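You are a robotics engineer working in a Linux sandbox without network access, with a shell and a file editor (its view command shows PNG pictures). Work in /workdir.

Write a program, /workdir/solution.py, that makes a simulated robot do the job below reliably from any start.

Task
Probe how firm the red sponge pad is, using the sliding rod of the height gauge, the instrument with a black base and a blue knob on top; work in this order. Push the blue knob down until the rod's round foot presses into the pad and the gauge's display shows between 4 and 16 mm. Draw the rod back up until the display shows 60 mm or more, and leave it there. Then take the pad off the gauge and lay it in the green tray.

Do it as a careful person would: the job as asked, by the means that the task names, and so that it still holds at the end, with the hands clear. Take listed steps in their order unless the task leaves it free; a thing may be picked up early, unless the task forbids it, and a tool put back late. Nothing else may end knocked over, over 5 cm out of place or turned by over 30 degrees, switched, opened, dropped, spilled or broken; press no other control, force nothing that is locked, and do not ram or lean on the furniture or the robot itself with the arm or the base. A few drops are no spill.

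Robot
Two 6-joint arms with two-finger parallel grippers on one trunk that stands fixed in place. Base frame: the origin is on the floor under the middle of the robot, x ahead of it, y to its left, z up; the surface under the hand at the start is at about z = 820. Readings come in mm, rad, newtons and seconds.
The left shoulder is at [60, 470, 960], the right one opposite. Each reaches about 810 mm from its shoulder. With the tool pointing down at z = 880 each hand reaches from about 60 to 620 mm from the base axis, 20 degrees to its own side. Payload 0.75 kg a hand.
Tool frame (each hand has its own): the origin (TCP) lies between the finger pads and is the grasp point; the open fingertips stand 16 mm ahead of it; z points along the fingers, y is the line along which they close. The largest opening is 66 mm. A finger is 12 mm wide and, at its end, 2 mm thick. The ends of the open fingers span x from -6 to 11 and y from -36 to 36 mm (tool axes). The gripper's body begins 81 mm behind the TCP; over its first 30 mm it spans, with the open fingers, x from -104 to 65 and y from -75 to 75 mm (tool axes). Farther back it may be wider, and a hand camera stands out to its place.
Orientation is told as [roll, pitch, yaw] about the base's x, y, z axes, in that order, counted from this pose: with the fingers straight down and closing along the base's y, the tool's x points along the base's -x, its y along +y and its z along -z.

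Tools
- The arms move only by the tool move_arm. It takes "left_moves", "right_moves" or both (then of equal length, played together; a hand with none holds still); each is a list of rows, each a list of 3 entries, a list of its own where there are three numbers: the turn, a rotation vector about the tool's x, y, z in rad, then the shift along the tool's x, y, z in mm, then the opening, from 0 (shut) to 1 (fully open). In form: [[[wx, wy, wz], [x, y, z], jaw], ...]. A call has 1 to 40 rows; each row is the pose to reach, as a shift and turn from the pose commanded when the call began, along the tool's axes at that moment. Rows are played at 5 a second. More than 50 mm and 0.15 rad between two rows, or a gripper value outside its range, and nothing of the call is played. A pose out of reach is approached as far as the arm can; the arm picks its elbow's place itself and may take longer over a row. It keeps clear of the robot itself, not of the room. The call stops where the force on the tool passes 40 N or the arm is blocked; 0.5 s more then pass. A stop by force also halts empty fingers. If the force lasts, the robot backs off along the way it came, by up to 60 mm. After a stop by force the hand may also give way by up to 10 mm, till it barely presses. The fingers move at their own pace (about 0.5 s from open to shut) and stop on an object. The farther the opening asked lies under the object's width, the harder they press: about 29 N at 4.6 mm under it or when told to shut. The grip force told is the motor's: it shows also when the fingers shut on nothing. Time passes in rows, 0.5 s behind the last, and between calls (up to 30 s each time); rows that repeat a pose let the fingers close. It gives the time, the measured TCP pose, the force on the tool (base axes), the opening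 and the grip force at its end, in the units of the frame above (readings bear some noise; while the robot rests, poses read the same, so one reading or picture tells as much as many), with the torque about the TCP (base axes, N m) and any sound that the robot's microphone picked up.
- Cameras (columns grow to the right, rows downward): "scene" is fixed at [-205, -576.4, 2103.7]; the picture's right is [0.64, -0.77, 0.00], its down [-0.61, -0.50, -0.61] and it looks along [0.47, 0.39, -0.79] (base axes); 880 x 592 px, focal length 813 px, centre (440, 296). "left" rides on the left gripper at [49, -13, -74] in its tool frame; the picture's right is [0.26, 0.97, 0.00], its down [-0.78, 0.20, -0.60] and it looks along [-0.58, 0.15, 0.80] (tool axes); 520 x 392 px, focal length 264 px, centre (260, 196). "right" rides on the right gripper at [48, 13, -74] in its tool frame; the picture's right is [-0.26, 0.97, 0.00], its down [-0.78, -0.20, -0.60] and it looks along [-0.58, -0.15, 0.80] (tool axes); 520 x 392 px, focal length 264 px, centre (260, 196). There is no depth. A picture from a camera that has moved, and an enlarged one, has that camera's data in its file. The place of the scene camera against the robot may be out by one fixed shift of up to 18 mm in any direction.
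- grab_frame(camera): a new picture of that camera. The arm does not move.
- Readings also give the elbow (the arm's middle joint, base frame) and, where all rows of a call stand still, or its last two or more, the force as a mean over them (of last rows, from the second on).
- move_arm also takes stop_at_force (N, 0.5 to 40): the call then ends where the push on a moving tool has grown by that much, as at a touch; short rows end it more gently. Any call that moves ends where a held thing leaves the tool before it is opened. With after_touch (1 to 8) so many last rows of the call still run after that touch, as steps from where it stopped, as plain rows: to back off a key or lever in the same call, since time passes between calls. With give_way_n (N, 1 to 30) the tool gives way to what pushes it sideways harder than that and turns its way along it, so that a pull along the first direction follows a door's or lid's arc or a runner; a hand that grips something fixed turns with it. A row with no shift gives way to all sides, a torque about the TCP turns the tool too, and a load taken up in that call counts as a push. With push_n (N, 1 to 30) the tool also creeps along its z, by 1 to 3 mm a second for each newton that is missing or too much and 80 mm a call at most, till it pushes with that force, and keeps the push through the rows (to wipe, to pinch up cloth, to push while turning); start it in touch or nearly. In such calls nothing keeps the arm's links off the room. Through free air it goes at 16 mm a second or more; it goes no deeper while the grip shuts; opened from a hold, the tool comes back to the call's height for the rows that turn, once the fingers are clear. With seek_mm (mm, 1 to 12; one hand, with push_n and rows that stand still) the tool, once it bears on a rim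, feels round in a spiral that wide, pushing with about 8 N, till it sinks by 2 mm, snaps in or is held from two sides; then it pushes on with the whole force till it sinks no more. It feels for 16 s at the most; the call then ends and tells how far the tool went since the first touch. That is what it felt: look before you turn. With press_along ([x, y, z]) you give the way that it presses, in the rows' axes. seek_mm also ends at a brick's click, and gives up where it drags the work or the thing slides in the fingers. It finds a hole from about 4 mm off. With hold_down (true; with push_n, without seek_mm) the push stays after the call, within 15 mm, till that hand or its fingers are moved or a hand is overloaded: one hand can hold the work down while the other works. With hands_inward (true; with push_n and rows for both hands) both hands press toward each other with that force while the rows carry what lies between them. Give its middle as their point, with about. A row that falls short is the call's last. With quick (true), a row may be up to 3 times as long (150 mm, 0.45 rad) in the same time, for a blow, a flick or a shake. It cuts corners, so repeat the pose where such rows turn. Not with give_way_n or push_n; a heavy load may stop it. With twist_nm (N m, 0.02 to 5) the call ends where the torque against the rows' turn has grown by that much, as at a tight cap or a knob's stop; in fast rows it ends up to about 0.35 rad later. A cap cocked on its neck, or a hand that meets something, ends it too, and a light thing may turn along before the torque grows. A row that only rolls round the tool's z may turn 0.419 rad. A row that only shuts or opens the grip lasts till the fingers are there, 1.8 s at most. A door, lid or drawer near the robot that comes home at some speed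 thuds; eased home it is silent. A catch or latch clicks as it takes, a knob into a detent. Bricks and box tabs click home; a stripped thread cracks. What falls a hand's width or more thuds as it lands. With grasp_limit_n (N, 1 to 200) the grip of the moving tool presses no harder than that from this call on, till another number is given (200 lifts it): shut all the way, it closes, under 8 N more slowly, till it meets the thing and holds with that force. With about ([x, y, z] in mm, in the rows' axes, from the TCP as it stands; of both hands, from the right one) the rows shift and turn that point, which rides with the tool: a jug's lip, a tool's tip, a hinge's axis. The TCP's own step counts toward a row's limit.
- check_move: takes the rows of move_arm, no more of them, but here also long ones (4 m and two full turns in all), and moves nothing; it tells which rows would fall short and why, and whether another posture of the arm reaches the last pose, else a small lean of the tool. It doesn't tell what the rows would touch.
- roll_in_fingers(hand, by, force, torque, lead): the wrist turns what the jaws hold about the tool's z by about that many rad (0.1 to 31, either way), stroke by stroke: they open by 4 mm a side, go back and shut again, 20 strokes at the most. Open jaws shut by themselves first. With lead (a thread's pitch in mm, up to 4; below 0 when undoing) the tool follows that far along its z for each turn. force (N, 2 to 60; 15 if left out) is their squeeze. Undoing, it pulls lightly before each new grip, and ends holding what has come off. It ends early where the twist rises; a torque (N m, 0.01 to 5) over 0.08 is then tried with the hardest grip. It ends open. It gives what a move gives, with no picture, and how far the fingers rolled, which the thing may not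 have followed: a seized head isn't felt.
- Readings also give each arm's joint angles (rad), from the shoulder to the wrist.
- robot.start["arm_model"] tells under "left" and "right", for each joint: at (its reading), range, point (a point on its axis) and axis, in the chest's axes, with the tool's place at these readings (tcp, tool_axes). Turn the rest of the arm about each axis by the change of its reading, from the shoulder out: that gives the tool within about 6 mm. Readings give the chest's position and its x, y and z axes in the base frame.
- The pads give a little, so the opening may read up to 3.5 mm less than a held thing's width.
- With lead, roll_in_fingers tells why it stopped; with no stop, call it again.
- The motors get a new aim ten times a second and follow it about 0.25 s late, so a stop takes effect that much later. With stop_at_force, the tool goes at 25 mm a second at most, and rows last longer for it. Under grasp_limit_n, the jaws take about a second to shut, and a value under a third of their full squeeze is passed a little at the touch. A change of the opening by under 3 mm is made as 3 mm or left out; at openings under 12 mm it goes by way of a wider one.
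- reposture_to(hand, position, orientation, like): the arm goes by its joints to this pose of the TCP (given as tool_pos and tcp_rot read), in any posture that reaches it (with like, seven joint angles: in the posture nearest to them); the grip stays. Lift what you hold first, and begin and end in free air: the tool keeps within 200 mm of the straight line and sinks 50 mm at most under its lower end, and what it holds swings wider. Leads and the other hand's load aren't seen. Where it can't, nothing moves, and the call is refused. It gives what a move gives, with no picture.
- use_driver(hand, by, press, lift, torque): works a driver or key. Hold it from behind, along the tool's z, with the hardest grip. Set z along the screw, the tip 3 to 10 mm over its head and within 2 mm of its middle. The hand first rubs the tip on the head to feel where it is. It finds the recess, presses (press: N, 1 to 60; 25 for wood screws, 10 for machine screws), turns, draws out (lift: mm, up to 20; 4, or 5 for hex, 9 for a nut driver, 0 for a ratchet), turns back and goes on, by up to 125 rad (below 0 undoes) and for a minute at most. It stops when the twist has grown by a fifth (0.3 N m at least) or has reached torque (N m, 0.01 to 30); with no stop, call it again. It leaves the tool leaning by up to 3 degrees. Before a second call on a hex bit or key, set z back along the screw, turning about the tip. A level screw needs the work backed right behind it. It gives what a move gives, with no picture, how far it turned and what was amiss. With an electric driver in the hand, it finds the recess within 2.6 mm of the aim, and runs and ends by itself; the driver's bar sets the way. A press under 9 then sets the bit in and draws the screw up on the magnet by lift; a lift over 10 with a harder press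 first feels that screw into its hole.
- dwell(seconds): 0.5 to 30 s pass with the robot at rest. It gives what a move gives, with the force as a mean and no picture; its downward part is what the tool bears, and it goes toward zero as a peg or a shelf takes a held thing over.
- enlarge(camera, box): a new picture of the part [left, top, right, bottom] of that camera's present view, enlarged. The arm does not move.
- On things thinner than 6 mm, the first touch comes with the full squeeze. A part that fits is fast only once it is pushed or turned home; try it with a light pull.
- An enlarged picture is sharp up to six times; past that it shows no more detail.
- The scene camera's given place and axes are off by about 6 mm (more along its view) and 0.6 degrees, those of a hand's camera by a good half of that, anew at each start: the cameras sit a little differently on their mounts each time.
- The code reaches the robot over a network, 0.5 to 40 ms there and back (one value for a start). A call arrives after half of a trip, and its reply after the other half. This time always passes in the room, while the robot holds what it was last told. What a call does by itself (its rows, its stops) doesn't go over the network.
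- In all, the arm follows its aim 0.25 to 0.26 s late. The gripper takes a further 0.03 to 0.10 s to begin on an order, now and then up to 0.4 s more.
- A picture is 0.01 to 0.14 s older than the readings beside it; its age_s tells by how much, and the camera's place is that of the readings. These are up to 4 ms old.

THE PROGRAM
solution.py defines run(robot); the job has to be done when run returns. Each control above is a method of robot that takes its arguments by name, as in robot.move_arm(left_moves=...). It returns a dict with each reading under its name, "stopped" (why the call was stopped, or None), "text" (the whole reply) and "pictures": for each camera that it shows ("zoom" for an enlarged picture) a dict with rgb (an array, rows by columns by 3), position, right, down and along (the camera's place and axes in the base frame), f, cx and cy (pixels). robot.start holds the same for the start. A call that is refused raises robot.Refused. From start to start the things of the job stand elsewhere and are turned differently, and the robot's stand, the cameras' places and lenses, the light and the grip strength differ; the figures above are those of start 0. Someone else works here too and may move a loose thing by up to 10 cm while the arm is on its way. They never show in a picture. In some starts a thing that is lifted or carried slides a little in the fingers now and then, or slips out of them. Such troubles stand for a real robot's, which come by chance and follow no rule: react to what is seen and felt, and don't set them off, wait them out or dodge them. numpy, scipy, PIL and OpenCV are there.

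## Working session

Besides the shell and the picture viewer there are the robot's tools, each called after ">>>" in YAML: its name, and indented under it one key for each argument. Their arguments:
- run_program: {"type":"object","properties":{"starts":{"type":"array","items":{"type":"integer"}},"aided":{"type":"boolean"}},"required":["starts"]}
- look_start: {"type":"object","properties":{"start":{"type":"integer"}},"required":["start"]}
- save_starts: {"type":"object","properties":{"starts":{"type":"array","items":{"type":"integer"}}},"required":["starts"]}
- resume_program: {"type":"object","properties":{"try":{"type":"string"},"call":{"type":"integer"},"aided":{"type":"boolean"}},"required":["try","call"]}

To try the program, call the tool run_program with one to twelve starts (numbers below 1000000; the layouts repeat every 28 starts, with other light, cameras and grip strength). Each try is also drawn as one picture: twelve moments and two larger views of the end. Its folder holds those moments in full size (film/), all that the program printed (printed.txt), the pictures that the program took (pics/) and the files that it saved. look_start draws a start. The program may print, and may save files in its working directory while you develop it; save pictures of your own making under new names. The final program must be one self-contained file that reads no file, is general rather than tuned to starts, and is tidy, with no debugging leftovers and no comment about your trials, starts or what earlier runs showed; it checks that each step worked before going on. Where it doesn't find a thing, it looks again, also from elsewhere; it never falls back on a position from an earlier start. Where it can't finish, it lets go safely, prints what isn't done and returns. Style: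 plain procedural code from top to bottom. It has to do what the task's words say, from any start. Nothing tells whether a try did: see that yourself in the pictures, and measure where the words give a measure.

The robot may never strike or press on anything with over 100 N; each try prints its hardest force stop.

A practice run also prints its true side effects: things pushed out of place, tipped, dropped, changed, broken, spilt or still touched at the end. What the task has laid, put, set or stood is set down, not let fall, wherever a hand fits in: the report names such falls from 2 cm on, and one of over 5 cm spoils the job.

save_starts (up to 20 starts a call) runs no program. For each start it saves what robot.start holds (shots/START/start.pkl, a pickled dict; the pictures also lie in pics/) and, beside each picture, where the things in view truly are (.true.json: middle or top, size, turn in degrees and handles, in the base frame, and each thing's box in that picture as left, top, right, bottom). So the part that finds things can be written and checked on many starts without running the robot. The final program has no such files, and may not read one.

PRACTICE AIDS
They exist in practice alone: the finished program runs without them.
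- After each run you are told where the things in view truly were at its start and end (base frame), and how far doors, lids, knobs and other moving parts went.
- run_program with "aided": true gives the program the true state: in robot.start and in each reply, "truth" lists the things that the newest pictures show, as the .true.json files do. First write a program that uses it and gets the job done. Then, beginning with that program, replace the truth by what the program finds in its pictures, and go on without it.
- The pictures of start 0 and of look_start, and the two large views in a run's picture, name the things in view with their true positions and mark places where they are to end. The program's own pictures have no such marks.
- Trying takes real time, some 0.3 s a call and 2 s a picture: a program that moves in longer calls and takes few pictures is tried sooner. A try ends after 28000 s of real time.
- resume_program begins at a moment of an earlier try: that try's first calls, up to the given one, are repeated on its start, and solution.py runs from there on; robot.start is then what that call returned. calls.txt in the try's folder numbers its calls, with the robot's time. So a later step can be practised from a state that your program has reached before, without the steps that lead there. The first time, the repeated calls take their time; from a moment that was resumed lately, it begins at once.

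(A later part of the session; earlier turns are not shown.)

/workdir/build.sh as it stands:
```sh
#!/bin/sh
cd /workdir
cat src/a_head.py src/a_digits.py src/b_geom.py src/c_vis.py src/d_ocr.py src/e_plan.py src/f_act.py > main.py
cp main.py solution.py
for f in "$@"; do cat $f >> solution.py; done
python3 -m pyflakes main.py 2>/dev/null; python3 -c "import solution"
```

```bash
cd /workdir && wc -l src/*.py && cat src/f_act.py
```

```text
   20 src/a_digits.py
   63 src/a_head.py
   83 src/b_geom.py
  238 src/c_vis.py
   51 src/d_ocr.py
  201 src/e_plan.py
  500 src/f_act.py
   63 src/z_debug.py
 1219 total

# ---------------------------------------------------------------- moving and looking

def tool_pose(job, hand):
    tilt = Rotation.from_euler('xyz', job.readings[hand + '_tcp_rot']).as_matrix()
    return np.array(job.readings[hand + '_tool_pos'], float), tilt @ turn('y', 180)


def play(job, hand, rows, **options):
    """One call of move_arm. A stop is trouble, unless it only doubts a hold that is still there."""
    reply = job.robot.move_arm(**{hand + '_moves': rows}, **options)
    job.readings.update(reply)
    if reply['stopped'] and 'held thing left' not in reply['stopped']:
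        raise Trouble(f"the {hand} arm {reply['stopped']}")
    if reply['stopped'] and job.holder == hand:
        check_hold(job)


def move(job, hand, pose, step=40.0, rest=0):
    """One straight move by as much as the hand reads away from the pose."""
    tool = tool_pose(job, hand)
    shift, spin = local(tool, pose[0]), Rotation.from_matrix(tool[1].T @ pose[1]).as_rotvec()
    count = int(np.clip(np.ceil(max(np.linalg.norm(shift) / step, np.linalg.norm(spin) / 0.14)), 1, 35))
    rows = [[(spin * k / count).tolist(), (shift * k / count).tolist(), job.jaw[hand]] for k in range(1, count + 1)]
    play(job, hand, rows + rows[-1:] * rest)


def off_by(job, hand, pose):
    return np.linalg.norm(tool_pose(job, hand)[0] - pose[0])


def settle(job, hand, pose, within, step=40.0):
    """Moves again while the soft joints leave the hand off the pose."""
    for _ in range(4):
        move(job, hand, pose, step)
        if off_by(job, hand, pose) < within:
            return
    if off_by(job, hand, pose) > within + 12:
        raise Trouble(f'the {hand} arm falls short')


def touch_down(job, hand):
    """Lowers the hand till it bears lightly on what is just under it."""
    for _ in range(3):
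        before = tool_pose(job, hand)
        play(job, hand, [[[0, 0, 0], [0, 0, 0], job.jaw[hand]]] * 6, push_n=3, press_along=(-UP @ before[1]).tolist())
        if off_by(job, hand, before) < 10:
            return


def shift_hand(job, hand, by, step=40.0, rest=0):
    position, axes = tool_pose(job, hand)
    move(job, hand, (position + by, axes), step, rest)


def ease_off(job, hand):
    """Raises the hand through the slack of its joints till it is just off what it bore on."""
    clear = tool_pose(job, hand)[0][2] + 4
    for _ in range(8):
        if tool_pose(job, hand)[0][2] < clear:
            shift_hand(job, hand, 6 * UP)


def set_jaw(job, hand, opening):
    job.jaw[hand] = opening
    shift_hand(job, hand, np.zeros(3), rest=3)


def park(job, hand):
    """Brings the arm back to where it began, by its joints if a straight move leaves it wound up."""
    if off_by(job, hand, job.home[hand]) > 40:
        move(job, hand, job.home[hand])
    start = job.robot.start
    joints = start[hand + '_joint angles']
    if np.abs(np.subtract(job.readings[hand + '_joint angles'], joints)).max() > 0.7:
        job.readings.update(job.robot.reposture_to(
            hand=hand, position=start[hand + '_tool_pos'], orientation=start[hand + '_tcp_rot'], like=joints))


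def park_both(job):
    for hand in job.home:
        park(job, hand)


def let_go(job, hand):
    """Opens the hand, lifts it off what it was at, and draws it back."""
    if job.jaw[hand] < 1:
        set_jaw(job, hand, 1.0)
    if off_by(job, hand, job.home[hand]) > 40:
        position, axes = tool_pose(job, hand)
        settle(job, hand, (position + 28 * UP, axes), 10, step=15)
        shift_hand(job, hand, -100 * axes[:, 2])


def hand_picture(job, hand):
    """A picture of the hand's camera, placed rightly against the fingers."""
    pic = job.robot.grab_frame(camera=hand)['pictures'][hand]
    cam, tool = job.cameras[hand], tool_pose(job, hand)
    axes = {axis: tool[1] @ cam[axis] for axis in ('right', 'down', 'along')}
    return {**pic, **axes, 'position': placed(tool, cam['position']), 'rise': 30.0}


def scene_picture(job):
    return {**job.robot.grab_frame(camera='scene')['pictures']['scene'], 'rise': 0.1}


def aim_camera(job, hand, eye, target):
    """Brings the hand's camera to the eye, looking between the fingertips at the target."""
    sight = unit(target - eye)
    axes = pointing(heading(sight), 30 - np.degrees(np.arcsin(sight[2])))
    move(job, hand, (eye - axes @ job.cameras[hand]['position'], axes))


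def calibrate(job):
    """Finds the places of the hands' cameras; tries another background if the fingers show badly."""
    for hand, home in job.home.items():
        results = [calibrate_camera(job.robot.start['pictures'][hand], home, hand)]
        while results[-1][1] < 0.7 and len(results) < 3:
            shift_hand(job, hand, np.array([30, -0.15 * SHOULDERS[hand][1], 0]), rest=2)
            pic = job.robot.grab_frame(camera=hand)['pictures'][hand]
            results.append(calibrate_camera(pic, tool_pose(job, hand), hand))
        job.cameras[hand] = max(results, key=lambda result: result[1])[0]
        park(job, hand)


def search(job, name, find):
    """Looks for a thing with the scene camera, then with the arms aside, then with their cameras."""
    found = find(scene_picture(job))
    if found is None:
        for hand, (position, axes) in job.home.items():
            move(job, hand, (position + [-60, 0.3 * position[1], 60], axes))
        found = find(scene_picture(job))
        park_both(job)
    for hand, ahead in itertools.product(job.home, (150, 0)):
        if found is None:
            position = job.home[hand][0]
            eye = position * [1, 0.6, 1] + [-40, 0, 120]
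            aim_camera(job, hand, eye, np.array([position[0] + 100 + ahead, 0.2 * position[1], TABLE_Z + ahead]))
            found = find(hand_picture(job, hand))
            park(job, hand)
    if found is None:
        raise Trouble(f'the {name} is not to be seen')
    return found


def find_pad(job, pic):
    pad = find_lying(pic, 'red', PAD_SHAPE, TABLE_Z + 28, 0.2)
    return pad and (find_lying(pic, 'red', PAD_SHAPE, support_z(job, pad[0]) + PAD[2] / 2, 0.2) or pad)


def survey(job):
    """With the hands parked, finds gauge, tray and pad anew; returns the pad's pose."""
    park_both(job)
    pic = scene_picture(job)
    job.gauge = (find_gauge(pic, job.reading) or job.gauge
                 or search(job, 'height gauge', lambda other: find_gauge(other, job.reading)))
    job.tray = find_tray(pic) or search(job, 'green tray', find_tray)
    return find_pad(job, pic) or search(job, 'red pad', lambda other: find_pad(job, other))


# ---------------------------------------------------------------- working the gauge

def read_display(job):
    """Reads the display with the left hand's camera, from one viewpoint after another."""
    display = placed(job.gauge, DISPLAY)
    for eye in (None, [-250, 190, 45], [-200, 170, 90], [-190, 190, 20]):
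        if eye is not None:
            aim_camera(job, 'left', placed(job.gauge, DISPLAY + eye), display)
        elif off_by(job, 'left', job.home['left']) < 100:
            continue
        cam = job.cameras['left']
        middle = project(cam, local(tool_pose(job, 'left'), display))
        for zoom in (4, 6, 2.5):
            half = np.array(cam['rgb'].shape[1::-1]) / 2 / zoom
            box = np.r_[middle - half, middle + half].round().astype(int).tolist()
            value = display_value(job.robot.enlarge(camera='left', box=box)['pictures']['zoom'], job.gauge)
            if value is not None and value <= ROD_TRAVEL + 1:
                job.reading = value
                return value
    raise Trouble('the display can not be read')


def holds_knob(job):
    return job.jaw['right'] == 0 and abs(job.readings['right_grip_width'] - KNOB[0]) < 8


def grip_knob(job):
    """Takes the knob from the front, steering by the right hand's camera."""
    axes = job.gauge[1] @ pointing(-8, 22)
    seen = placed(job.gauge, (KNOB_AT_ZERO + job.reading) * UP)
    knob = seen + job.offset['right']
    for back in (90, 55, 28):
        settle(job, 'right', (knob - back * axes[:, 2], axes), back / 6)
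        knob = refine_knob(hand_picture(job, 'right'), knob)
        if knob is None:
            raise Trouble('the knob is not where it was seen')
    settle(job, 'right', (knob - 2 * axes[:, 0], axes), 2.5, step=15)
    set_jaw(job, 'right', 0.0)
    if not holds_knob(job):
        raise Trouble('the fingers missed the knob')
    job.offset['right'] = (knob - seen) * [1, 1, 0]


def slide_knob(job, by):
    """Moves the held knob up or down and returns what the display shows then."""
    shift_hand(job, 'right', by * UP, step=10, rest=1)
    if not holds_knob(job):
        raise Trouble('the knob slipped out of the fingers')
    return read_display(job)


def slide_rod(job, low, high):
    """Moves the held knob till the display shows a value between low and high."""
    for _ in range(6):
        if low <= job.reading <= high or low <= slide_knob(job, (low + high) / 2 - job.reading) <= high:
            return
    raise Trouble(f'the display stays at {job.reading} mm')


def press_pad(job):
    """Presses the foot well into the pad. Tells whether the pad was felt to hold the rod back."""
    read_display(job)
    grip_knob(job)
    slide_rod(job, PAD[2] + 1, PAD[2] + 7)
    for _ in range(6):
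        before = job.reading
        if slide_knob(job, -8) < 13.5:
            break
    if not 4 < job.reading < 15.5:
        raise Trouble(f'the display shows {job.reading} mm with the rod pressed down')
    print(f'Rod pressed down: the display shows {job.reading:.1f} mm.')
    return before - job.reading < 4


def raise_rod(job):
    """Leaves the rod drawn up, and checks that it stays there untouched."""
    if holds_knob(job) or read_display(job) < 62:
        if not holds_knob(job):
            job.gauge = find_gauge(scene_picture(job), job.reading) or job.gauge
            grip_knob(job)
        slide_rod(job, 63.5, ROD_TRAVEL)
        let_go(job, 'right')
        if read_display(job) < 62:
            raise Trouble(f'the rod sank back to {job.reading} mm')
    print(f'The rod is up: the display shows {job.reading:.1f} mm.')


# ---------------------------------------------------------------- handling the pad

def approach_pad(job, seen, hands):
    """Goes to where a hand's camera has a clear view of the corner to be pinched.

    Returns the hand, the pinch and the pad's pose by that camera, or None if the pad lies badly for it.
    """
    for _ in range(3):
        choice = choose_pinch(job, seen, hands)
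        if choice is None:
            return None
        hand, pinch = choice
        expected = seen[0] + job.offset[hand], seen[1]
        move(job, hand, pinch_pose(expected, pinch, *HOVER))
        settle(job, hand, pinch_pose(expected, pinch, *FIRST_LOOK), 12)
        pad, share = refine_pad(hand_picture(job, hand), expected, is_on_gauge(job, seen[0]), roughly=True)
        lies_flat = share > 0.5 and is_level(pad) and abs(pad[0][2] - seen[0][2]) < 25
        if lies_flat and np.linalg.norm((pad[0] - expected[0])[:2]) < 20:
            return hand, pinch, pad
        if np.linalg.norm((survey(job)[0] - seen[0])[:2]) > (8 if lies_flat else 30):
            raise Trouble('the pad has moved')
        if not lies_flat:
            return None
        job.offset[hand] = pad[0] - seen[0]
    raise Trouble('the pad is not where it was seen')


def sweep_off(job, seen):
    """Pushes the pad off the edge that it leans on, after feeling for the height of the ground."""
    scene = job.robot.start['pictures']['scene']
    choice = choose_sweep(job, cast(scene, project(scene, seen[0]), TABLE_Z + 28))
    if choice is None or lies_under_foot(job, seen):
        raise Trouble('the fingers can not get at the pad')
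    print('The pad does not lie free and flat; pushing it clear.')
    hand, axes, down, sweep = choice
    job.jaw[hand] = SWEEP_JAW
    for place in down[:-1] + job.offset[hand]:
        settle(job, hand, (place, axes), 10)
    touch_down(job, hand)
    offset = np.r_[job.offset[hand][:2], tool_pose(job, hand)[0][2] - down[-1][2]]
    move(job, hand, (down[0] + offset, axes))
    for place in sweep[:3] + offset:
        settle(job, hand, (place, axes), 3, step=20)
    for place in sweep[3:] + offset:
        move(job, hand, (place, axes), step=10)
    shift_hand(job, hand, 40 * UP)
    let_go(job, hand)


def pinch_pad(job, hand, pinch, pad, on_gauge):
    """Runs the open fingers up to a corner of the pad and closes them. Returns the pad's pose.

    A steep hand pinches with its fingertips on the ground. A flat one stays just off it,
    so that the pad bends into a stiff trough and does not swing down.
    """
    for at in CLOSE_LOOKS:
        move(job, hand, pinch_pose(pad, pinch, *at), step=15)
        nearer, share = refine_pad(hand_picture(job, hand), pad, on_gauge)
        if share < 0.2 or share > 0.7 and np.linalg.norm(nearer[0] - pad[0]) > 12:
            raise Trouble('the pad has moved')
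        if share > 0.7:
            pad = nearer
    is_steep = pinch[2] > FLAT_DIP
    for at in STEEP_STRETCH if is_steep else FLAT_STRETCH:
        move(job, hand, pinch_pose(pad, pinch, *at), step=10)
    if is_steep:
        touch_down(job, hand)
    for opening in ((1 + PINCH_JAW) / 2, PINCH_JAW):
        set_jaw(job, hand, opening)
    job.holder = hand
    check_hold(job)
    return pad


def is_slack(job, hand):
    """Whether the grip is weak. Single readings scatter, so a low one is taken again."""
    if job.readings[hand + '_grasp_force'] < LEAST_HOLD:
        job.readings.update(job.robot.dwell(seconds=0.5))
    return job.readings[hand + '_grasp_force'] < LEAST_HOLD


def check_hold(job):
    """Feels for the pad between the fingers, and closes them farther if the hold has slackened."""
    hand, job.holder = job.holder, None
    while is_slack(job, hand):
        if job.jaw[hand] < PINCH_JAW / 2:
            raise Trouble('the pad is not in the fingers')
        set_jaw(job, hand, job.jaw[hand] - 0.1)
    job.holder = hand


def bring_pad(job, pad, pinch, within):
    """Brings the held pad to a pose given as the scene camera would see it."""
    hand = job.holder
    settle(job, hand, pinch_pose((pad[0] + job.offset[hand], pad[1]), pinch), within, step=25)
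    check_hold(job)


def sag_of(job):
    """By how many degrees the held pad is seen to hang down from the fingertips."""
    pic, tool = hand_picture(job, job.holder), tool_pose(job, job.holder)
    angles = np.arange(0, 81, 5)
    ends = [placed(tool, FINGERTIP) + 0.7 * OVERHANG * (np.cos(angle) * ahead_of(tool[1]) - np.sin(angle) * UP)
            for angle in np.radians(angles)]
    return angles[sample(np.float32(colour_of(pic['rgb'], 'red')[0]), project(pic, ends)) > 0.5].max(initial=0)


def lay_pad(job, pad, pinch, sag):
    """Lays the held pad down and lets go. One that sags is let down in an arc about its far end."""
    hand = job.holder
    target = pad[0] + job.offset[hand], pad[1]
    for angle in np.radians([angle for angle in (70, 52, 35) if angle < sag and not is_at_gauge(job, pad)]):
        move(job, hand, pinch_pose(target, pinch, OVERHANG * (np.cos(angle) - 1), OVERHANG * np.sin(angle)), step=20)
    bring_pad(job, (pad[0] + 28 * UP, pad[1]), pinch, 8)
    job.holder, job.laid = None, True
    settle(job, hand, pinch_pose(target, pinch, up=10), 6, step=25)
    touch_down(job, hand)
    ease_off(job, hand)
    let_go(job, hand)


def lift_pad(job, pad, pinch):
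    """Lifts the pinched pad, first out of the gauge if it is in there. Returns the point that it is over."""
    if is_at_gauge(job, pad):
        backward = pad[1] @ turn('z', pinch[1]) @ [-20, 0, 0]
        bring_pad(job, (at_carry_height(job, pad)[0] + backward, pad[1]), pinch, 6)
        pad = before_gauge(job, job.holder, pinch, pad[1])
        bring_pad(job, pad, pinch, 10)
    bring_pad(job, at_carry_height(job, pad), pinch, 15)
    return pad[0]


def carry_pad(job, pinch, spot_for):
    """Carries the pad over its spot, and follows the tray if that is moved. Returns the spot and the pinch."""
    hand = job.holder
    for _ in range(4):
        spot = spot_for(job, hand, pinch) or spot_on_table(job, hand, pinch)
        if spot is None:
            raise Trouble('there is no place within reach for the pad')
        if is_at_gauge(job, spot[0]):
            end_rises, pinch = OVERHANG * np.sin(np.radians(pinch[2] - spot[1][2])), spot[1]
            gate, axes = before_gauge(job, hand, pinch, spot[0][1])
            bring_pad(job, (gate - end_rises * UP, axes), pinch, 8)
        bring_pad(job, at_carry_height(job, spot[0]), pinch, 8)
        pic = scene_picture(job)
        if not tray_has_moved(pic, job.tray):
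            break
        job.tray = find_tray(pic) or job.tray
    return spot, pinch


def shift_pad(job, seen, spot_for, hands):
    """Takes the pad and lays it on the spot chosen for it, or else where it can be taken better."""
    view = approach_pad(job, seen, hands)
    if view is None:
        sweep_off(job, seen)
        return
    hand, pinch, pad = view
    job.offset[hand] = pinch_pad(job, hand, pinch, pad, is_on_gauge(job, seen[0]))[0] - seen[0]
    over = lift_pad(job, seen, pinch)
    is_slipping = job.jaw[hand] < PINCH_JAW or sag_of(job) > 70
    spot = is_slipping and spot_under(job, hand, pinch, over)
    if spot:
        print('The pad is slipping; putting it down for a new hold.')
    else:
        spot, pinch = carry_pad(job, pinch, spot_for)
    lay_pad(job, *spot, sag_of(job) + spot[1][2] - pinch[2])


def set_down(job):
    """Lowers a pad that is still held onto what is under it."""
    hand, job.holder = job.holder, None
    if hand:
        position, axes = tool_pose(job, hand)
        tip = placed((position, axes), FINGERTIP) - job.offset[hand]
        support = max(support_z(job, tip + ahead * axes[:, 2]) for ahead in (0, 50))
        settle(job, hand, (position + UP * min(0, support + 15 - tip[2]), axes), 6, step=15)
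        touch_down(job, hand)
        ease_off(job, hand)


# ---------------------------------------------------------------- the job

def put_pad_back(job):
    """Brings a pad that has been moved back under the gauge's foot."""
    raise_rod(job)
    for _ in range(3):
        pad = survey(job)
        if lies_under_foot(job, pad):
            return
        print('The pad is not under the foot; putting it back.')
        shift_pad(job, pad, spot_on_gauge, ['right', 'left'])
    raise Trouble('the pad is not under the foot')


def probe_pad(job):
    """Presses the rod into the pad; looks whether the pad is still there if it was not felt."""
    if not lies_under_foot(job, survey(job)):
        put_pad_back(job)
    if not press_pad(job):
        raise_rod(job)
        if not lies_under_foot(job, survey(job)):
            raise Trouble('the foot came down beside the pad')


def stow_pad(job):
    """Lays the pad in the tray, by way of the table if one hand can't reach both.

    A pad that has fallen into the tray is taken up and laid anew, once.
    """
    for _ in range(4):
        pad = survey(job)
        is_in_tray = room_in_tray(job, *pad) > -4
        if is_in_tray and job.laid:
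            print('The pad lies in the tray.')
            return
        job.laid = is_in_tray
        hands = sorted(SHOULDERS, key=lambda hand: np.linalg.norm(job.tray[0] - SHOULDERS[hand]))
        shift_pad(job, pad, spot_in_tray, hands)
    raise Trouble('the pad does not lie in the tray')


def withdraw(job):
    """Sets down what is held, lets go and parks both hands, as far as they will go."""
    moves = [(set_down, [])] + [(action, [hand]) for hand in job.home for action in (let_go, park)]
    for action, arguments in moves:
        try:
            action(job, *arguments)
        except (Trouble, job.robot.Refused) as trouble:
            print(f'While withdrawing: {trouble}.')


def run(robot):
    job = SimpleNamespace(
        robot=robot, readings=dict(robot.start), cameras={}, gauge=None, tray=None,
        jaw={hand: 1.0 for hand in SHOULDERS}, offset={hand: np.zeros(3) for hand in SHOULDERS},
        reading=ROD_TRAVEL, holder=None, laid=False)
    job.home = {hand: tool_pose(job, hand) for hand in SHOULDERS}
    steps = [('get the cameras ready', calibrate), ('press the rod into the pad', probe_pad),
             ('draw the rod back up', raise_rod), ('lay the pad in the tray', stow_pad),
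             ('see that the rod is still up', raise_rod), ('take the hands clear', park_both)]
    for number, (name, step) in enumerate(steps):
        for _ in range(6):
            try:
                step(job)
                break
            except (Trouble, robot.Refused) as trouble:
                print(f'Trying to {name}: {trouble}.')
                withdraw(job)
        else:
            print('Not done: ' + '; '.join(name for name, _ in steps[number:]) + '.')
            return
    print('Done.')
```

```bash
cd /workdir && ./build.sh && cat src/a_head.py && cut -c1-130 src/a_digits.py && cat src/b_geom.py src/c_vis.py
```

```text
"""Probe the red sponge pad with the height gauge, then lay the pad in the green tray.

Lengths are in mm and angles in degrees. A pose is a pair (position, 3x3 matrix of axes).
The scene camera tells roughly where things are; the hands' own cameras guide the last stretch.
"""
import itertools
import re
from types import SimpleNamespace

import cv2
import numpy as np
from scipy.ndimage import map_coordinates
from scipy.optimize import least_squares
from scipy.spatial.transform import Rotation

TABLE_Z = 820.0
UP = np.array([0.0, 0.0, 1.0])

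# The pad and the tray, each about its own middle. A box is its lowest and its highest corner.
PAD = np.array([99.0, 67.0, 16.0])
TRAY = np.array([260.0, 190.0, 40.0])
TRAY_INSIDE, TRAY_FLOOR = np.array([122.0, 87.0]), 3.0
TRAY_OUTSIDE = np.array([-TRAY / 2, TRAY / 2])
TRAY_BOXES = np.array([
    [[122, -95, -20], [130, 95, 20]], [[-130, -95, -20], [-122, 95, 20]],
    [[-130, 87, -20], [130, 95, 20]], [[-130, -95, -20], [130, -87, 20]]])

# The gauge, from the table under its rod, with x from the display to the column.
KNOB = np.array([28.0, 28.0, 17.0])
KNOB_AT_ZERO, ROD_TRAVEL = 259.3, 70.0
DISPLAY = np.array([-15.0, 0.0, 215.0])
PAD_SEAT = np.array([-20.0, 0.0, 48.0])
GAUGE_BOXES = np.array([
    [[-68, -80, 0], [122, 80, 40]], [[-30, -30, 100], [30, 30, 120]], [[-15, -36, 188], [15, 36, 242]],
    [[-14, -14, 120], [14, 14, 340]], [[15, -25, 40], [115, 25, 280]]])

# The robot. The fingers' outlines and the balls that fill half an open hand are in tool axes.
SHOULDERS = {'right': np.array([60.0, -470.0, 960.0]), 'left': np.array([60.0, 470.0, 960.0])}
ARM_LINK, WRIST_REACH = 303.0, 585.0
WRIST = np.array([0.0, 0.0, -200.0])
FINGERTIP = np.array([3.5, 0.0, 16.5])
FINGER_OUTLINES = np.array([
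    [[15.4, -33, -5.7], [8.6, -33, 16.5], [-1.7, -33, 16.5], [-5.5, -33, -1.2]],
    [[14.2, 33, 1.7], [8.8, 33, 16.6], [-1.6, 33, 16.7], [-3.3, 33, -4.0]]])
HAND_BALLS = np.array([
    [3.5, 33, 12, 5], [4, 35, -4, 9], [5, 38, -25, 12], [5, 42, -52, 16], [0, 55, -96, 22],
    [0, 15, -100, 35], [47, 13, -84, 20], [-55, 0, -106, 26], [-92, 10, -97, 14], [0, 0, -170, 45],
    [0, 0, -215, 70]])

# The pad is as wide as the open jaws, so it is pinched across a corner.
PINCH_DEPTH, PINCH_HEIGHT, PINCH_JAW = 29.0, -4.5, 0.5
LEAST_HOLD = 0.8  # newtons
OVERHANG = 86.0  # how far the pinched pad reaches beyond the fingertips
# Places on the fingertips' way to a pinch, as distances behind it and above it.
HOVER, FIRST_LOOK, CLOSE_LOOKS = (95, 120), (62, 70), [(36, 42), (22, 22)]
FLAT_STRETCH, STEEP_STRETCH, FLAT_DIP = [(12, 6), (-5, 2)], [(12, 8), (-2, 5)], 45
# Heights of the carried pad under the gauge's foot and elsewhere, and its way in front of the gauge.
UNDER_FOOT_Z, CARRY_Z = TABLE_Z + 76, TABLE_Z + 145
GATE = np.array([-140.0, 0.0, 100.0])
# A pad that leans on the tray's rim or the gauge's base is swept off, just above these equally high edges.
EDGE_HEIGHT = 40.0
SWEEP_Z, SWEEP_JAW = TABLE_Z + EDGE_HEIGHT + 7, 0.3

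# The display's digits 0 to 9, in four shades.
DIGIT_ROWS = """
    .-+##+-. .-+##-.. .-+##+-. .-+##+-. ....+#+. -######- ..++#+-. +######+ .-+##++. .-+##+-.
    -+#####- -+###-.. -######- -######- ...+##+. +##++++- .+#####- +######+ -##++##- -######-
    -#+--+#+ +++##-.. +#+--+#+ +#+--+#+ ..-###+. +#+..... -##--++- .-.--+#+ +#+..+#+ +#+--+#+
    +#+..-#+ -.-##-.. ---..-#+ ---..+#+ ..+#+#+. +#+..... +#+..... ....-#+- +#+..+#+ ##-..+#+
    ##-..-## ..-##-.. .....+#+ ...--+#- .-#+-#+. +#++#+-. +#++++-. ....+#-. -##--+#- ##-..+##
    ##-..-## ..-##-.. ....+##- ..-###+. .++.-#+. +######- #######- ...-#+.. .+####+. +#+--###
    ##-..-## ..-##-.. ..-+##-. ..-+##+- -#-.-#+. +++--+#+ ##+--+#+ ...##-.. -+#++##- -#######
    ##-..-#+ ..-##-.. .-+#+-.. ....-+#+ ##--+#+- .....-## ##-..-## ..-#+... +#+..+#+ .-++--#+
    +#-..+#+ ..-##-.. .+#+-... -+-..-## ######## --...-## +#+..-## ..+#+... ##-..-## .....+#+
    +#+--+#- ..-##-.. +##----- +#+..+## ---++#+- +#+--+#+ +#+--+#+ .-##-... +#+..+#+ -+-.-##-
    -#####+. +++###++ #######+ +######+ ....-#+. +######- -######- .-##-... +##++##+ +#####+.
    .-+##+-. ++##+##+ ++##+#++ .++##++. ....-#+. .++#++-. .-+##+-. .-#+.... .-+##+-. .+###+-."""
DIGITS = np.reshape(['.-+#'.index(shade) for shade in ''.join(DIGIT_ROWS.split())], (12, 10, 8)).swapaxes(0, 1)


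class Trouble(Exception):
    """A step did not work out."""


# ---------------------------------------------------------------- geometry

def unit(v):
    return np.asarray(v, float) / np.linalg.norm(v)


def turn(axis, degrees):
    return Rotation.from_euler(axis, degrees, degrees=True).as_matrix()


def heading(v):
    return np.degrees(np.arctan2(v[1], v[0]))


def pointing(azimuth, dip):
    """Axes of a tool that points to the azimuth, dip degrees below level, camera underneath."""
    return turn('z', azimuth) @ turn('y', dip + 90)


def ahead_of(axes):
    """The level direction in which such a tool points."""
    return unit(np.cross(axes[:, 1], UP))


def placed(pose, points):
    """Points given in the pose's own frame, in the base frame."""
    return pose[0] + np.asarray(points, float) @ pose[1].T


def local(pose, points):
    """Points given in the base frame, in the pose's own frame."""
    return (points - pose[0]) @ pose[1]


def outside_box(pose, box, points):
    """Level distance of the points from a box in that pose; below 0 inside it."""
    at = local(pose, points)
    beyond = np.maximum(box[0] - at, at - box[1])[..., :2]
    return np.linalg.norm(np.maximum(beyond, 0), axis=-1) + np.minimum(beyond.max(-1), 0)


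def is_level(pose):
    return pose[1][2, 2] > np.cos(np.radians(12))


def project(cam, points):
    d = np.asarray(points, float) - cam['position']
    uv = np.stack([d @ cam['right'], d @ cam['down']], -1) / np.maximum(d @ cam['along'], 1)[..., None]
    return uv * cam['f'] + [cam['cx'], cam['cy']]


def rays(cam, uv):
    xy = (np.asarray(uv, float) - [cam['cx'], cam['cy']]) / cam['f']
    return cam['along'] + xy @ np.array([cam['right'], cam['down']])


def cast(cam, uv, z):
    """The points at height z that the pixels show."""
    d = rays(cam, uv)
    return cam['position'] + d * (z - cam['position'][2]) / d[..., 2:]


def within_reach(point):
    return min(np.linalg.norm(point - shoulder) for shoulder in SHOULDERS.values()) < 830


def rounded_block(size, corner, edge=0.0):
    """Points that span a block with rounded corners and edges."""
    points = []
    for signs in itertools.product((1, -1), repeat=3):
        for a, b in itertools.product(np.linspace(0, np.pi / 2, 7), np.linspace(0, np.pi / 2, 3)):
            r = corner - edge + edge * np.cos(b)
            bulge = [r * np.cos(a), r * np.sin(a), edge * np.sin(b)]
            points.append((size / 2 - [corner, corner, edge] + bulge) * signs)
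    return np.unique(np.round(points, 3), axis=0)


PAD_SHAPE = rounded_block(PAD, 6, 1.5)
PAD_FACE = PAD_SHAPE[PAD_SHAPE[:, 2] > 0]
TRAY_SHAPE = rounded_block(TRAY, 14)
KNOB_SHAPE = rounded_block(KNOB, KNOB[0] / 2)


# ---------------------------------------------------------------- finding things in a picture

def sample(image, uv):
    return map_coordinates(image, [uv[..., 1] - 0.5, uv[..., 0] - 0.5], order=1, mode='nearest')


def colour_of(rgb, colour, near=None, part=None):
    """Mask of the pixels of that colour, and an image that steps sharply at their border.

    With the mask of a region, a pixel has to reach that part of the colour's strength in there.
    """
    r, g, b = cv2.GaussianBlur(np.float32(rgb), (0, 0), 0.8).transpose(2, 0, 1)
    if colour == 'red':
        purity, least, image = (r - np.maximum(g, b) - np.abs(g - b)) / (r + 25), 0.15, r - 0.6 * (g + b)
    elif colour == 'green':
        purity, least, image = (g - np.maximum(r, b)) / (g + 25), 0.15, g - np.maximum(r, b)
    else:
        purity, least, image = (b - np.maximum(r, g)) / (b + 25), 0.2, b - r
    if near is not None and np.any(purity * near > least):
        strength = purity * np.sqrt(np.max([r, g, b], axis=0))
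        return cv2.GaussianBlur(strength, (0, 0), 1.2) > part * np.median(strength[purity * near > least]), image
    return purity > least, image


def blobs(mask):
    """Outlines of the mask's patches, the largest first."""
    found = cv2.findContours(np.uint8(mask), cv2.RETR_EXTERNAL, cv2.CHAIN_APPROX_NONE)[0]
    return [c[:, 0] + 0.5 for c in sorted(found, key=cv2.contourArea, reverse=True) if len(c) >= 16]


def area(outline):
    return cv2.contourArea(np.float32(outline[:, :2]))


def silhouette(uv):
    return uv[cv2.convexHull(np.float32(uv), returnPoints=False)[:, 0]]


def filled(shape, uv):
    return cv2.fillConvexPoly(np.zeros(shape, np.float32), np.int32(np.round(silhouette(uv))), 1)


def steepest(image, points, normals, steps):
    """The points moved along their normals to where the image rises, and by how much it does."""
    profile = sample(image, points[:, None] + steps[None, :, None] * normals[:, None])
    weight = np.clip(np.gradient(profile, axis=1), 0, None) ** 2
    offset = weight @ steps / (weight.sum(1) + 1e-9)
    return points + normals * offset[:, None], profile[:, -1] - profile[:, 0]


def fine_outline(outlines, image):
    """Some hundred points of the outlines, to a part of a pixel, none from the picture's border."""
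    points = []
    for outline in outlines:
        along = np.roll(outline, -4, 0) - np.roll(outline, 4, 0)
        normals = along[:, ::-1] * [-1, 1] / (np.linalg.norm(along, axis=1)[:, None] + 1e-9)
        normals *= np.sign(((outline - outline.mean(0)) * normals).sum())
        inside = np.all((outline > 2) & (outline < np.array(image.shape[::-1]) - 2), axis=1)
        points.append(steepest(-image, outline, normals, np.arange(-4, 2.6, 0.25))[0][inside])
    points = np.vstack(points)
    return points[::len(points) // 300 + 1]


def outside_by(uv, outline):
    """How far each point of the outline lies outside the silhouette of uv."""
    hull = silhouette(uv)
    sides = np.roll(hull, -1, 0) - hull
    normals = sides[:, ::-1] * [1, -1] / (np.linalg.norm(sides, axis=1)[:, None] + 1e-9)
    return (outline @ normals.T - (hull * normals).sum(1)).max(1)


def fit_shape(cam, outline, shape, pose, rise=100.0, tilt=5.0):
    """The pose, near the given one, in which the shape's silhouette follows the outline.

    rise and tilt say how far it may leave the given height and slope. Returns that pose
    and the share of the outline that it explains.
    """
    def changed(x):
        return pose[0] + x[:3], pose[1] @ Rotation.from_rotvec(x[3:], degrees=True).as_matrix()

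    def gaps(x):
        return outside_by(project(cam, placed(changed(x), shape)), outline)

    def misfit(x, scale):
        gap = gaps(x)
        softened = scale * np.sign(gap) * np.sqrt(np.log1p((gap / scale) ** 2))
        return np.r_[softened * np.where(gap > 0, 1.4, 1), x[2] / rise, x[3:5] / tilt, x[5] / 200]

    x = np.zeros(6)
    if len(outline) < 10:
        return pose, 0.0
    for scale in (5, 1):
        x = least_squares(misfit, x, args=(scale,), max_nfev=60).x
    gap = gaps(x)
    return changed(x), np.mean(np.abs(gap) < 1.5) - np.mean(gap > 3)


def find_lying(pic, colour, shape, z, least_share):
    """Pose of the coloured thing within reach that lies about level at height z, or None."""
    mask, image = colour_of(pic['rgb'], colour)
    length, width = np.ptp(shape, axis=0)[:2]
    patches = []
    for outline in blobs(mask):
        points = cast(pic, outline, z)
        cover = area(points) / length / width
        if 0.04 < cover < 2 and within_reach(points.mean(0)):
            patches.append((outline, points.mean(0), cover))
    best, best_share = None, least_share
    for middle in [middle for _, middle, cover in patches if cover > 0.25]:
        parts = [outline for outline, at, _ in patches if np.linalg.norm(at - middle) < 0.7 * length]
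        (x, y), _, angle = cv2.minAreaRect(np.float32(cast(pic, np.vstack(parts), z)[:, :2]))
        for yaw in angle + np.arange(0, 180, 45):
            guess = np.array([x, y, z]), turn('z', yaw)
            pose, share = fit_shape(pic, fine_outline(parts, image), shape, guess, pic['rise'], 0.05)
            if share > best_share:
                best, best_share = (np.r_[pose[0][:2], z], pose[1]), share
    return best


def find_tray(pic):
    return find_lying(pic, 'green', TRAY_SHAPE, TABLE_Z + TRAY[2] / 2, 0.35)


def tray_has_moved(pic, tray):
    """Whether the tray shows beyond its known outline. An arm that hides a part of it does not matter."""
    known = silhouette(project(pic, placed(tray, TRAY_SHAPE)))
    gaps = [outside_by(known, outline) for outline in blobs(colour_of(pic['rgb'], 'green')[0])
            if area(outline) > 0.1 * area(known)]
    return any(gap.min() < 0 and np.mean(gap > 4) > 0.05 for gap in gaps)


def match_knob(pic, mask, knob, within):
    """The best match for the knob's silhouette near where that point shows: its score and place."""
    middle = project(pic, knob)
    rim = project(pic, knob + KNOB_SHAPE) - middle
    n = int(np.abs(rim).max() * 1.3) + 2
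    inner = filled((2 * n + 1, 2 * n + 1), rim + n)
    outer = filled(inner.shape, 1.3 * rim + n) - inner
    scores = cv2.filter2D(np.float32(mask), -1, inner / inner.sum() - outer / outer.sum())
    depth = (knob - pic['position']) @ pic['along']
    v, u = np.indices(scores.shape) + 0.5
    scores[np.hypot(u - middle[0], v - middle[1]) > within * pic['f'] / depth] = -1
    k = np.argmax(scores)
    return scores.flat[k], pic['position'] + depth * rays(pic, [u.flat[k], v.flat[k]])


def lit_lines(pic):
    """For each patch of glowing, greenish text, its points as if it were at the display's height."""
    r, g, b = cv2.GaussianBlur(np.float32(pic['rgb']), (0, 0), 0.8).transpose(2, 0, 1)
    lit = ((g - (r + b) / 2) / (g + 25) > 0.11) & (g - np.maximum(r, b) > 0.05 * g) & (pic['rgb'][..., 1] > 70)
    count, patches = cv2.connectedComponents(cv2.dilate(np.uint8(lit), np.ones((5, 5))))
    for patch in range(1, count):
        yield cast(pic, np.argwhere(lit & (patches == patch))[:, ::-1] + 0.5, TABLE_Z + DISPLAY[2])


def find_gauge(pic, reading):
    """Pose of the gauge, known by a line of lit text with a blue knob over it, or None."""
    z = TABLE_Z + KNOB_AT_ZERO + reading
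    blue = colour_of(pic['rgb'], 'blue')[0] & (pic['rgb'][..., 2] > 50)
    best, best_score = None, 0.3
    for text in lit_lines(pic):
        if len(text) < 12 or not within_reach(text.mean(0)):
            continue
        spread, directions = np.linalg.eigh(np.cov(text[:, :2].T))
        if 10 ** 2 < spread[1] < 22 ** 2 and spread[0] < spread[1] / 2:
            back = directions[:, 0] * np.sign(directions[:, 0] @ (text[0] - pic['position'])[:2])
            score, knob = match_knob(pic, blue, np.r_[text.mean(0)[:2] - DISPLAY[0] * back, z], 30)
            if score > best_score:
                foot = np.r_[cast(pic, project(pic, knob), z)[:2], TABLE_Z]
                best, best_score = (foot, turn('z', heading(back))), score
    return best


def refine_knob(pic, knob):
    """Where a hand's picture shows the knob that is expected near that point, or None."""
    mask, image = colour_of(pic['rgb'], 'blue')
    guesses = [pic['position'] + (knob - pic['position']) * k for k in (0.8, 0.9, 1, 1.1, 1.25)]
    score, knob = max((match_knob(pic, mask, guess, 50) for guess in guesses), key=lambda m: m[0])
    outlines = blobs(mask * filled(mask.shape, project(pic, knob + 1.3 * KNOB_SHAPE)))
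    if score < 0.4 or not outlines:
        return None
    pose, share = fit_shape(pic, fine_outline(outlines[:1], image), KNOB_SHAPE, (knob, np.eye(3)))
    return pose[0] if share > 0.6 else knob


def refine_pad(pic, pad, on_gauge, roughly=False):
    """Pose of the pad that a hand's picture shows near the given one, and how well it fits.

    The gauge's base mirrors the pad, so red is judged strictly there. Elsewhere its shaded sides
    are pale, so red is judged loosely, or only the upper face is taken.
    """
    size = pic['rgb'].shape[:2]
    expected = silhouette(project(pic, placed(pad, PAD_SHAPE)))
    slack = (70 if roughly else 10) * pic['f'] / np.linalg.norm(pad[0] - pic['position'])
    fits = [(pad, 0.0)]
    for part, shape in ([(0.35, PAD_SHAPE), (0.5, PAD_SHAPE), (0.62, PAD_SHAPE)] if on_gauge else
                        [(0.1, PAD_SHAPE), (0.2, PAD_SHAPE), (0.62, PAD_FACE)]):
        mask, image = colour_of(pic['rgb'], 'red', filled(size, expected), part)
        parts = [outline for outline in blobs(mask) if area(outline) > 0.06 * area(expected)
                 and outside_by(expected, outline.mean(0)[None])[0] < slack]
        if sum(map(area, parts)) > 0.25 * area(expected):
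            middle = (parts[0].min(0) + parts[0].max(0)) / 2
            centre = pic['position'] + (pad[0] - pic['position']) @ pic['along'] * rays(pic, middle)
            pose, share = fit_shape(pic, fine_outline(parts, image), shape, (centre, pad[1]) if roughly else pad)
            region = filled(size, project(pic, placed(pose, shape)))
            fits.append((pose, share * min(1, 1.2 * np.sum(mask * region) / (region.sum() + 1))))
    return max(fits, key=lambda fit: fit[1])


def calibrate_camera(pic, tool, hand):
    """A hand camera's place in tool axes, set right by how the open fingers show, and how surely."""
    cam = {**pic, **{axis: pic[axis] @ tool[1] for axis in ('right', 'down', 'along')},
           'position': local(tool, pic['position'])}
    grey = cv2.GaussianBlur(np.float32(pic['rgb']).mean(2), (0, 0), 0.6)
    grey /= np.percentile(grey, 75) + 1e-6
    points, normals = [], []
    for corners in FINGER_OUTLINES * [1, 1 if hand == 'right' else -1, 1]:
        uv = project(cam, corners)
        for k in range(3):
            normal = unit(uv[k + 1] - uv[k])[::-1] * [1, -1]
            normals += [normal * np.sign(normal @ (uv[k:k + 2].mean(0) - uv.mean(0)))] * 10
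            points += [corners[k] + s * (corners[k + 1] - corners[k]) for s in np.linspace(0.15, 0.85, 10)]
    points, normals = np.array(points), np.array(normals)

    shifts = np.array(list(itertools.product(np.arange(-12, 12.1, 0.75), repeat=3)))
    uv = project(cam, points - shifts[:, None])
    contrast = np.clip(sample(grey, uv + 2 * normals) - sample(grey, uv - 2 * normals), -0.4, 0.4)
    shift = shifts[np.argmax(contrast.mean(1))]
    edges, step = steepest(grey, project(cam, points - shift), normals, np.arange(-4, 4.1, 0.25))
    clear = step > 0.25

    def misfit(s):
        return np.r_[((project(cam, points - s) - edges) * normals).sum(1)[clear], 0.1 * s]

    cam['position'] = cam['position'] + least_squares(misfit, shift, loss='soft_l1', f_scale=0.4).x
    return cam, clear.mean()
```

```bash
cd /workdir && cat src/d_ocr.py src/e_plan.py; awk 'length>120' solution.py | wc -l; python -m pyflakes solution.py 2>&1 | head; cmp main.py solution.py && wc -l solution.py
```

```text
# ---------------------------------------------------------------- reading the display

def glyphs_in(ink, level):
    """The characters of a level line of text, each cut out tightly, from left to right."""
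    marked = ink > level
    ends = np.flatnonzero(np.diff(np.r_[0, marked.any(0), 0])).reshape(-1, 2)
    cuts = []
    for left, right in ends:
        rows = np.flatnonzero(marked[:, left:right].any(1))
        cuts.append(ink[rows[0]:rows[-1] + 1, left:right])
    return cuts


def character(glyph, line_height):
    """The digit, point or m that the glyph is, or a question mark."""
    if len(glyph) < 0.4 * line_height:
        return '.'
    if glyph.shape[1] > len(glyph) and len(glyph) < 0.9 * line_height:
        return 'm'
    small = cv2.resize(glyph, DIGITS.shape[:0:-1], interpolation=cv2.INTER_AREA)
    likeness = [np.corrcoef(small.ravel(), digit.ravel())[0, 1] for digit in DIGITS]
    return str(np.argmax(likeness)) if max(likeness) > 0.75 else '?'


def display_lines(pic, gauge):
    """Brightness in each green window near the gauge's display, as if seen from straight ahead."""
    side, up = np.meshgrid(np.arange(90, -90, -0.25), np.arange(70, -70, -0.25))
    uv = project(pic, placed(gauge, DISPLAY + np.stack([0 * side, side, up], -1)))
    front = cv2.remap(pic['rgb'], np.float32(uv - 0.5), None, cv2.INTER_LINEAR)
    bright = cv2.GaussianBlur(np.float32(front).mean(2), (0, 0), 0.6)
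    for window in blobs(colour_of(front, 'green')[0])[:3]:
        middle, size, angle = cv2.minAreaRect(np.float32(window))
        if max(size) > 160 and min(size) > 30:
            level = cv2.getRotationMatrix2D(middle, (angle + 45) % 90 - 45, 1)
            line = cv2.getRectSubPix(cv2.warpAffine(bright, level, bright.shape[::-1]),
                                     (int(max(size) * 0.96), int(max(size) * 0.25)), middle)
            dark, light = np.percentile(line, [20, 97])
            yield (line - dark) / (light - dark + 1e-6)


def display_value(pic, gauge):
    """The number that the gauge's display shows in the picture, or None."""
    votes = []
    for ink in display_lines(pic, gauge):
        for level in (0.45, 0.55, 0.65, 0.75):
            glyphs = glyphs_in(ink, level)
            text = ''.join(character(glyph, max(map(len, glyphs))) for glyph in glyphs)
            votes += re.findall(r'^(\d\d?\.\d\d)mm?$', text)
    return float(max(votes, key=votes.count)) if votes else None


# ---------------------------------------------------------------- choosing where the hand goes

def is_on_gauge(job, point):
    return outside_box(job.gauge, GAUGE_BOXES[0], point) < 0


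def lies_under_foot(job, pad):
    return np.linalg.norm((pad[0] - placed(job.gauge, PAD_SEAT))[:2]) < 30


def support_z(job, point):
    """Height of what a thing at that point would lie on."""
    if is_on_gauge(job, point):
        return TABLE_Z + EDGE_HEIGHT
    return TABLE_Z + TRAY_FLOOR * np.all(np.abs(local(job.tray, point)[:2]) < TRAY_INSIDE)


def room_in_tray(job, centres, axes):
    """Least distance from the tray's walls of a pad at each of the centres."""
    half = np.abs(PAD_SHAPE @ axes.T @ job.tray[1]).max(0)[:2]
    return (TRAY_INSIDE - half - np.abs(local(job.tray, centres)[..., :2])).min(-1)


def clearance(job, tool, above, jaw=1.0):
    """Least distance of the hand from the parts of gauge and tray that rise over that height.

    The table counts too, except for the ends of the fingers.
    """
    balls = HAND_BALLS - np.outer(HAND_BALLS[:, 2] > -60, [0, 33 * (1 - jaw), 0, 0])
    balls = np.vstack([balls, balls * [1, -1, 1, 1]])
    centres = tool[0][..., None, :] + balls[:, :3] @ tool[1].T
    gaps = [(centres[..., 2] - balls[:, 3] - TABLE_Z)[..., balls[:, 2] < -40].min(-1)]
    for pose, boxes in ((job.gauge, GAUGE_BOXES), (job.tray, TRAY_BOXES)):
        points = local(pose, centres)
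        for low, high in boxes[pose[0][2] + boxes[:, 1, 2] > above]:
            beyond = np.maximum(0, np.maximum(low - points, points - high))
            gaps.append((np.linalg.norm(beyond, axis=-1) - balls[:, 3]).min(-1))
    return np.min(gaps, axis=0)


def strain(hand, tool):
    """A cost for the arm's posture; huge where it is out of reach or the wrist may wind up.

    The wrist winds up to its stops where the tool passes through the forearm's line or over it.
    """
    arm = placed(tool, WRIST) - SHOULDERS[hand]
    length, azimuth = np.linalg.norm(arm, axis=-1), np.radians(heading(arm.T))
    slope = np.arccos(np.minimum(1, length / 2 / ARM_LINK)) - np.arcsin(arm[..., 2] / length)
    x, y, z = tool[1][:, 2]
    ahead, aside = x * np.cos(azimuth) + y * np.sin(azimuth), y * np.cos(azimuth) - x * np.sin(azimuth)
    bend = np.hypot(aside, np.maximum(0, -z * np.cos(slope) - ahead * np.sin(slope)))
    askew = np.abs((heading(tool[1][:, 1]) - 90 - np.degrees(azimuth) + 180) % 360 - 180)
    cost = 0.1 * np.maximum(0, length - 530) + 10 * (askew / 60) ** 2 + 60 * np.maximum(0, 0.35 - bend)
    return np.where((length > 200) & (length < WRIST_REACH) & (askew < 100) & (bend > 0.18), cost, 1000)


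def passable(hand, poses):
    """Whether the arm can follow straight moves through all these poses."""
    for (start, axes), (end, end_axes) in zip(poses, poses[1:]):
        spin = Rotation.from_matrix(axes.T @ end_axes).as_rotvec()
        for part in np.linspace(0.1, 1, 12):
            tool = start + part * (end - start), axes @ Rotation.from_rotvec(part * spin).as_matrix()
            if strain(hand, tool) > 500:
                return False
    return True


def cheapest(options):
    """Of pairs of a cost and a choice, the choice that costs least, or None."""
    return min(options, key=lambda option: option[0], default=(0, None))[1]


def pinch_pose(pad, pinch, back=0.0, up=0.0):
    """Pose of the tool for a pinch, which is its fingertips' place, azimuth and dip in the pad's frame."""
    tip, azimuth, dip = pinch
    axes = pad[1] @ pointing(azimuth, dip)
    return placed(pad, tip) - axes @ FINGERTIP - back * ahead_of(axes) + up * UP, axes


def choose_pinch(job, pad, hands):
    """The hand and the pinch for the best way to take the pad by a corner, or None if there is no room."""
    options = []
    for hand, corner, dip in itertools.product(hands, itertools.product((1, -1), repeat=2), range(35, 91, 5)):
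        tip = np.r_[corner * (PAD[:2] / 2 - PINCH_DEPTH / np.sqrt(2)), PINCH_HEIGHT]
        pinch = tip, heading(-np.array(corner)), dip
        tool, hover = pinch_pose(pad, pinch), pinch_pose(pad, pinch, *HOVER)
        route = [job.home[hand], hover, tool, pinch_pose(at_carry_height(job, pad), pinch)]
        gaps = [clearance(job, pinch_pose(pad, pinch, *at), pad[0][2])
                for at in [HOVER, FIRST_LOOK, *CLOSE_LOOKS, *STEEP_STRETCH, (0, 0), (20, 30)]]
        if min(gaps[:2]) > 5 and min(gaps) > -4 and passable(hand, route):
            cost = strain(hand, tool) - 2 * min(*gaps, 15) + 200 * (min(gaps) < 0) + 0.3 * abs(dip - 65)
            options.append((cost + 20 * hands.index(hand), (hand, pinch)))
    return cheapest(options)


def from_edges(job, points):
    """How far the points are from the tray's rim and the gauge's base."""
    return np.minimum(np.abs(outside_box(job.tray, TRAY_OUTSIDE, points) + 4),
                      outside_box(job.gauge, GAUGE_BOXES[0], points))


def open_ground(job, points):
    """How far the points are from those edges and from the ends of the table's bare strip."""
    near, far = placed(job.tray, TRAY_SHAPE)[:, 0].min() - 20, job.gauge[0][0]
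    return np.min([from_edges(job, points), points[..., 0] - near, far - points[..., 0]], axis=0)


def choose_sweep(job, centre):
    """How to push a pad from the edge that it leans on to open ground, or None.

    Returns the hand, its axes, its places down to the ground nearby, and its places for the sweep.
    """
    ways = [turn('z', angle)[:, 0] for angle in range(0, 360, 10)]
    best_way = max(ways, key=lambda way: open_ground(job, centre + np.outer([15, 30, 45, 60], way)).sum())
    ground = max((centre + 100 * way for way in ways), key=lambda point: open_ground(job, point))
    ground[2] = support_z(job, ground)
    options = []
    for hand, veer, swing, dip in itertools.product(SHOULDERS, (-25, 0, 25), range(-60, 61, 20), range(40, 91, 10)):
        axes = pointing(heading(centre - SHOULDERS[hand]) + swing, dip)
        tips = np.r_[centre[:2], SWEEP_Z] + np.outer(range(-60, 41, 20), turn('z', veer) @ best_way)
        approach = [tips[0] - back * ahead_of(axes) + up * UP for back, up in ((50, 60), (10, 30))]
        down = ground + np.outer([110, 45, 12, 0], UP) - axes @ FINGERTIP
        sweep = np.vstack([approach, tips]) - axes @ FINGERTIP
        gap = min(clearance(job, (down, axes), TABLE_Z, SWEEP_JAW).min(),
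                  clearance(job, (sweep, axes), SWEEP_Z, SWEEP_JAW).min())
        route = [job.home[hand], (down[-1], axes), (sweep[2], axes)]
        if gap > 6 and tips[0][0] < job.gauge[0][0] and passable(hand, route):
            cost = strain(hand, (sweep, axes)).max() - 2 * min(gap, 25) + 0.3 * (abs(dip - 75) + abs(veer))
            options.append((cost + 15 * (not job.offset[hand].any()), (hand, axes, down, sweep)))
    return cheapest(options)


def is_at_gauge(job, pose):
    return np.linalg.norm((pose[0] - job.gauge[0])[:2]) < 130


def at_carry_height(job, pose):
    return np.r_[pose[0][:2], UNDER_FOOT_Z if is_at_gauge(job, pose) else CARRY_Z], pose[1]


def choose_spot(job, hand, pinch, centres, room_at):
    """The best of these centres for the pinched pad, as its pose and the pinch there, or None."""
    tip, azimuth, dip = pinch
    outward = heading(centres.mean(0) - SHOULDERS[hand])
    best, best_cost = None, 500
    for swing, steeper in itertools.product(range(-50, 51, 10), range(-25, 21, 5)):
        if not 38 < dip + steeper <= 90:
            continue
        axes = turn('z', outward + swing - azimuth)
        tool = pinch_pose((centres, axes), (tip, azimuth, dip + steeper))
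        room, gap = room_at(centres, axes), clearance(job, tool, centres[0, 2])
        cost = strain(hand, tool) - np.minimum(room, 35) - np.minimum(gap, 20) - 0.05 * room
        cost += 0.4 * abs(steeper) + 40 * (steeper < -10)
        cost[(room < 15) | (gap < 8)] = 1000
        k = np.argmin(cost)
        hover = pinch_pose(at_carry_height(job, (centres[k] + job.offset[hand], axes)), pinch)
        if cost[k] < best_cost and passable(hand, [tool_pose(job, hand), hover, (tool[0][k], tool[1])]):
            best, best_cost = ((centres[k], axes), (tip, azimuth, dip + steeper)), cost[k]
    return best


def spot_in_tray(job, hand, pinch):
    height = TRAY_FLOOR + (PAD[2] - TRAY[2]) / 2
    centres = placed(job.tray, [[x, y, height] for x in range(-72, 73, 6) for y in range(-40, 41, 5)])
    return choose_spot(job, hand, pinch, centres, lambda at, axes: room_in_tray(job, at, axes))


def spot_on_table(job, hand, pinch):
    """A place between gauge and tray where the other hand can take the pad over."""
    other = SHOULDERS['left' if hand == 'right' else 'right']
    centres = np.linspace(placed(job.gauge, GATE), job.tray[0], 40) * [1, 1, 0] + (TABLE_Z + PAD[2] / 2) * UP

    def room_at(at, _):
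        from_tray = outside_box(job.tray, TRAY_OUTSIDE, at)
        from_gauge = np.linalg.norm((at - job.gauge[0])[:, :2], axis=1)
        return np.min([from_tray - 100, from_gauge - 140, 700 - np.linalg.norm(at - other, axis=1)], axis=0)

    return choose_spot(job, hand, pinch, centres, room_at)


def spot_under(job, hand, pinch, point):
    """A free place about under the point, where the pad can be taken anew."""
    middle = np.r_[point[:2], support_z(job, point) + PAD[2] / 2]
    centres = middle + [[x, y, 0] for x, y in itertools.product((0, -20, 20), repeat=2)]
    return choose_spot(job, hand, pinch, centres, lambda at, _: from_edges(job, at) - 50)


def spot_on_gauge(job, hand, pinch):
    """The pad's seat under the foot, or a little short of it to keep the hand from the display."""
    centres = placed(job.gauge, PAD_SEAT - np.outer([0, 6, 12], [1, 0, 0]))
    return choose_spot(job, hand, pinch, centres, lambda at, _: np.full(len(at), 35.0))


def before_gauge(job, hand, pinch, axes):
    """The pose by way of which the held pad goes into the gauge and out, turned to ease the wrist."""
    def cost(pad):
        tool = pinch_pose((pad[0] + job.offset[hand], pad[1]), pinch)
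        return strain(hand, tool) + 1000 * (not passable(hand, [tool_pose(job, hand), tool]))

    return min([(placed(job.gauge, GATE), turn('z', yaw) @ axes) for yaw in range(-30, 31, 10)], key=cost)
0
python3.13: No module named pyflakes
1156 solution.py
```

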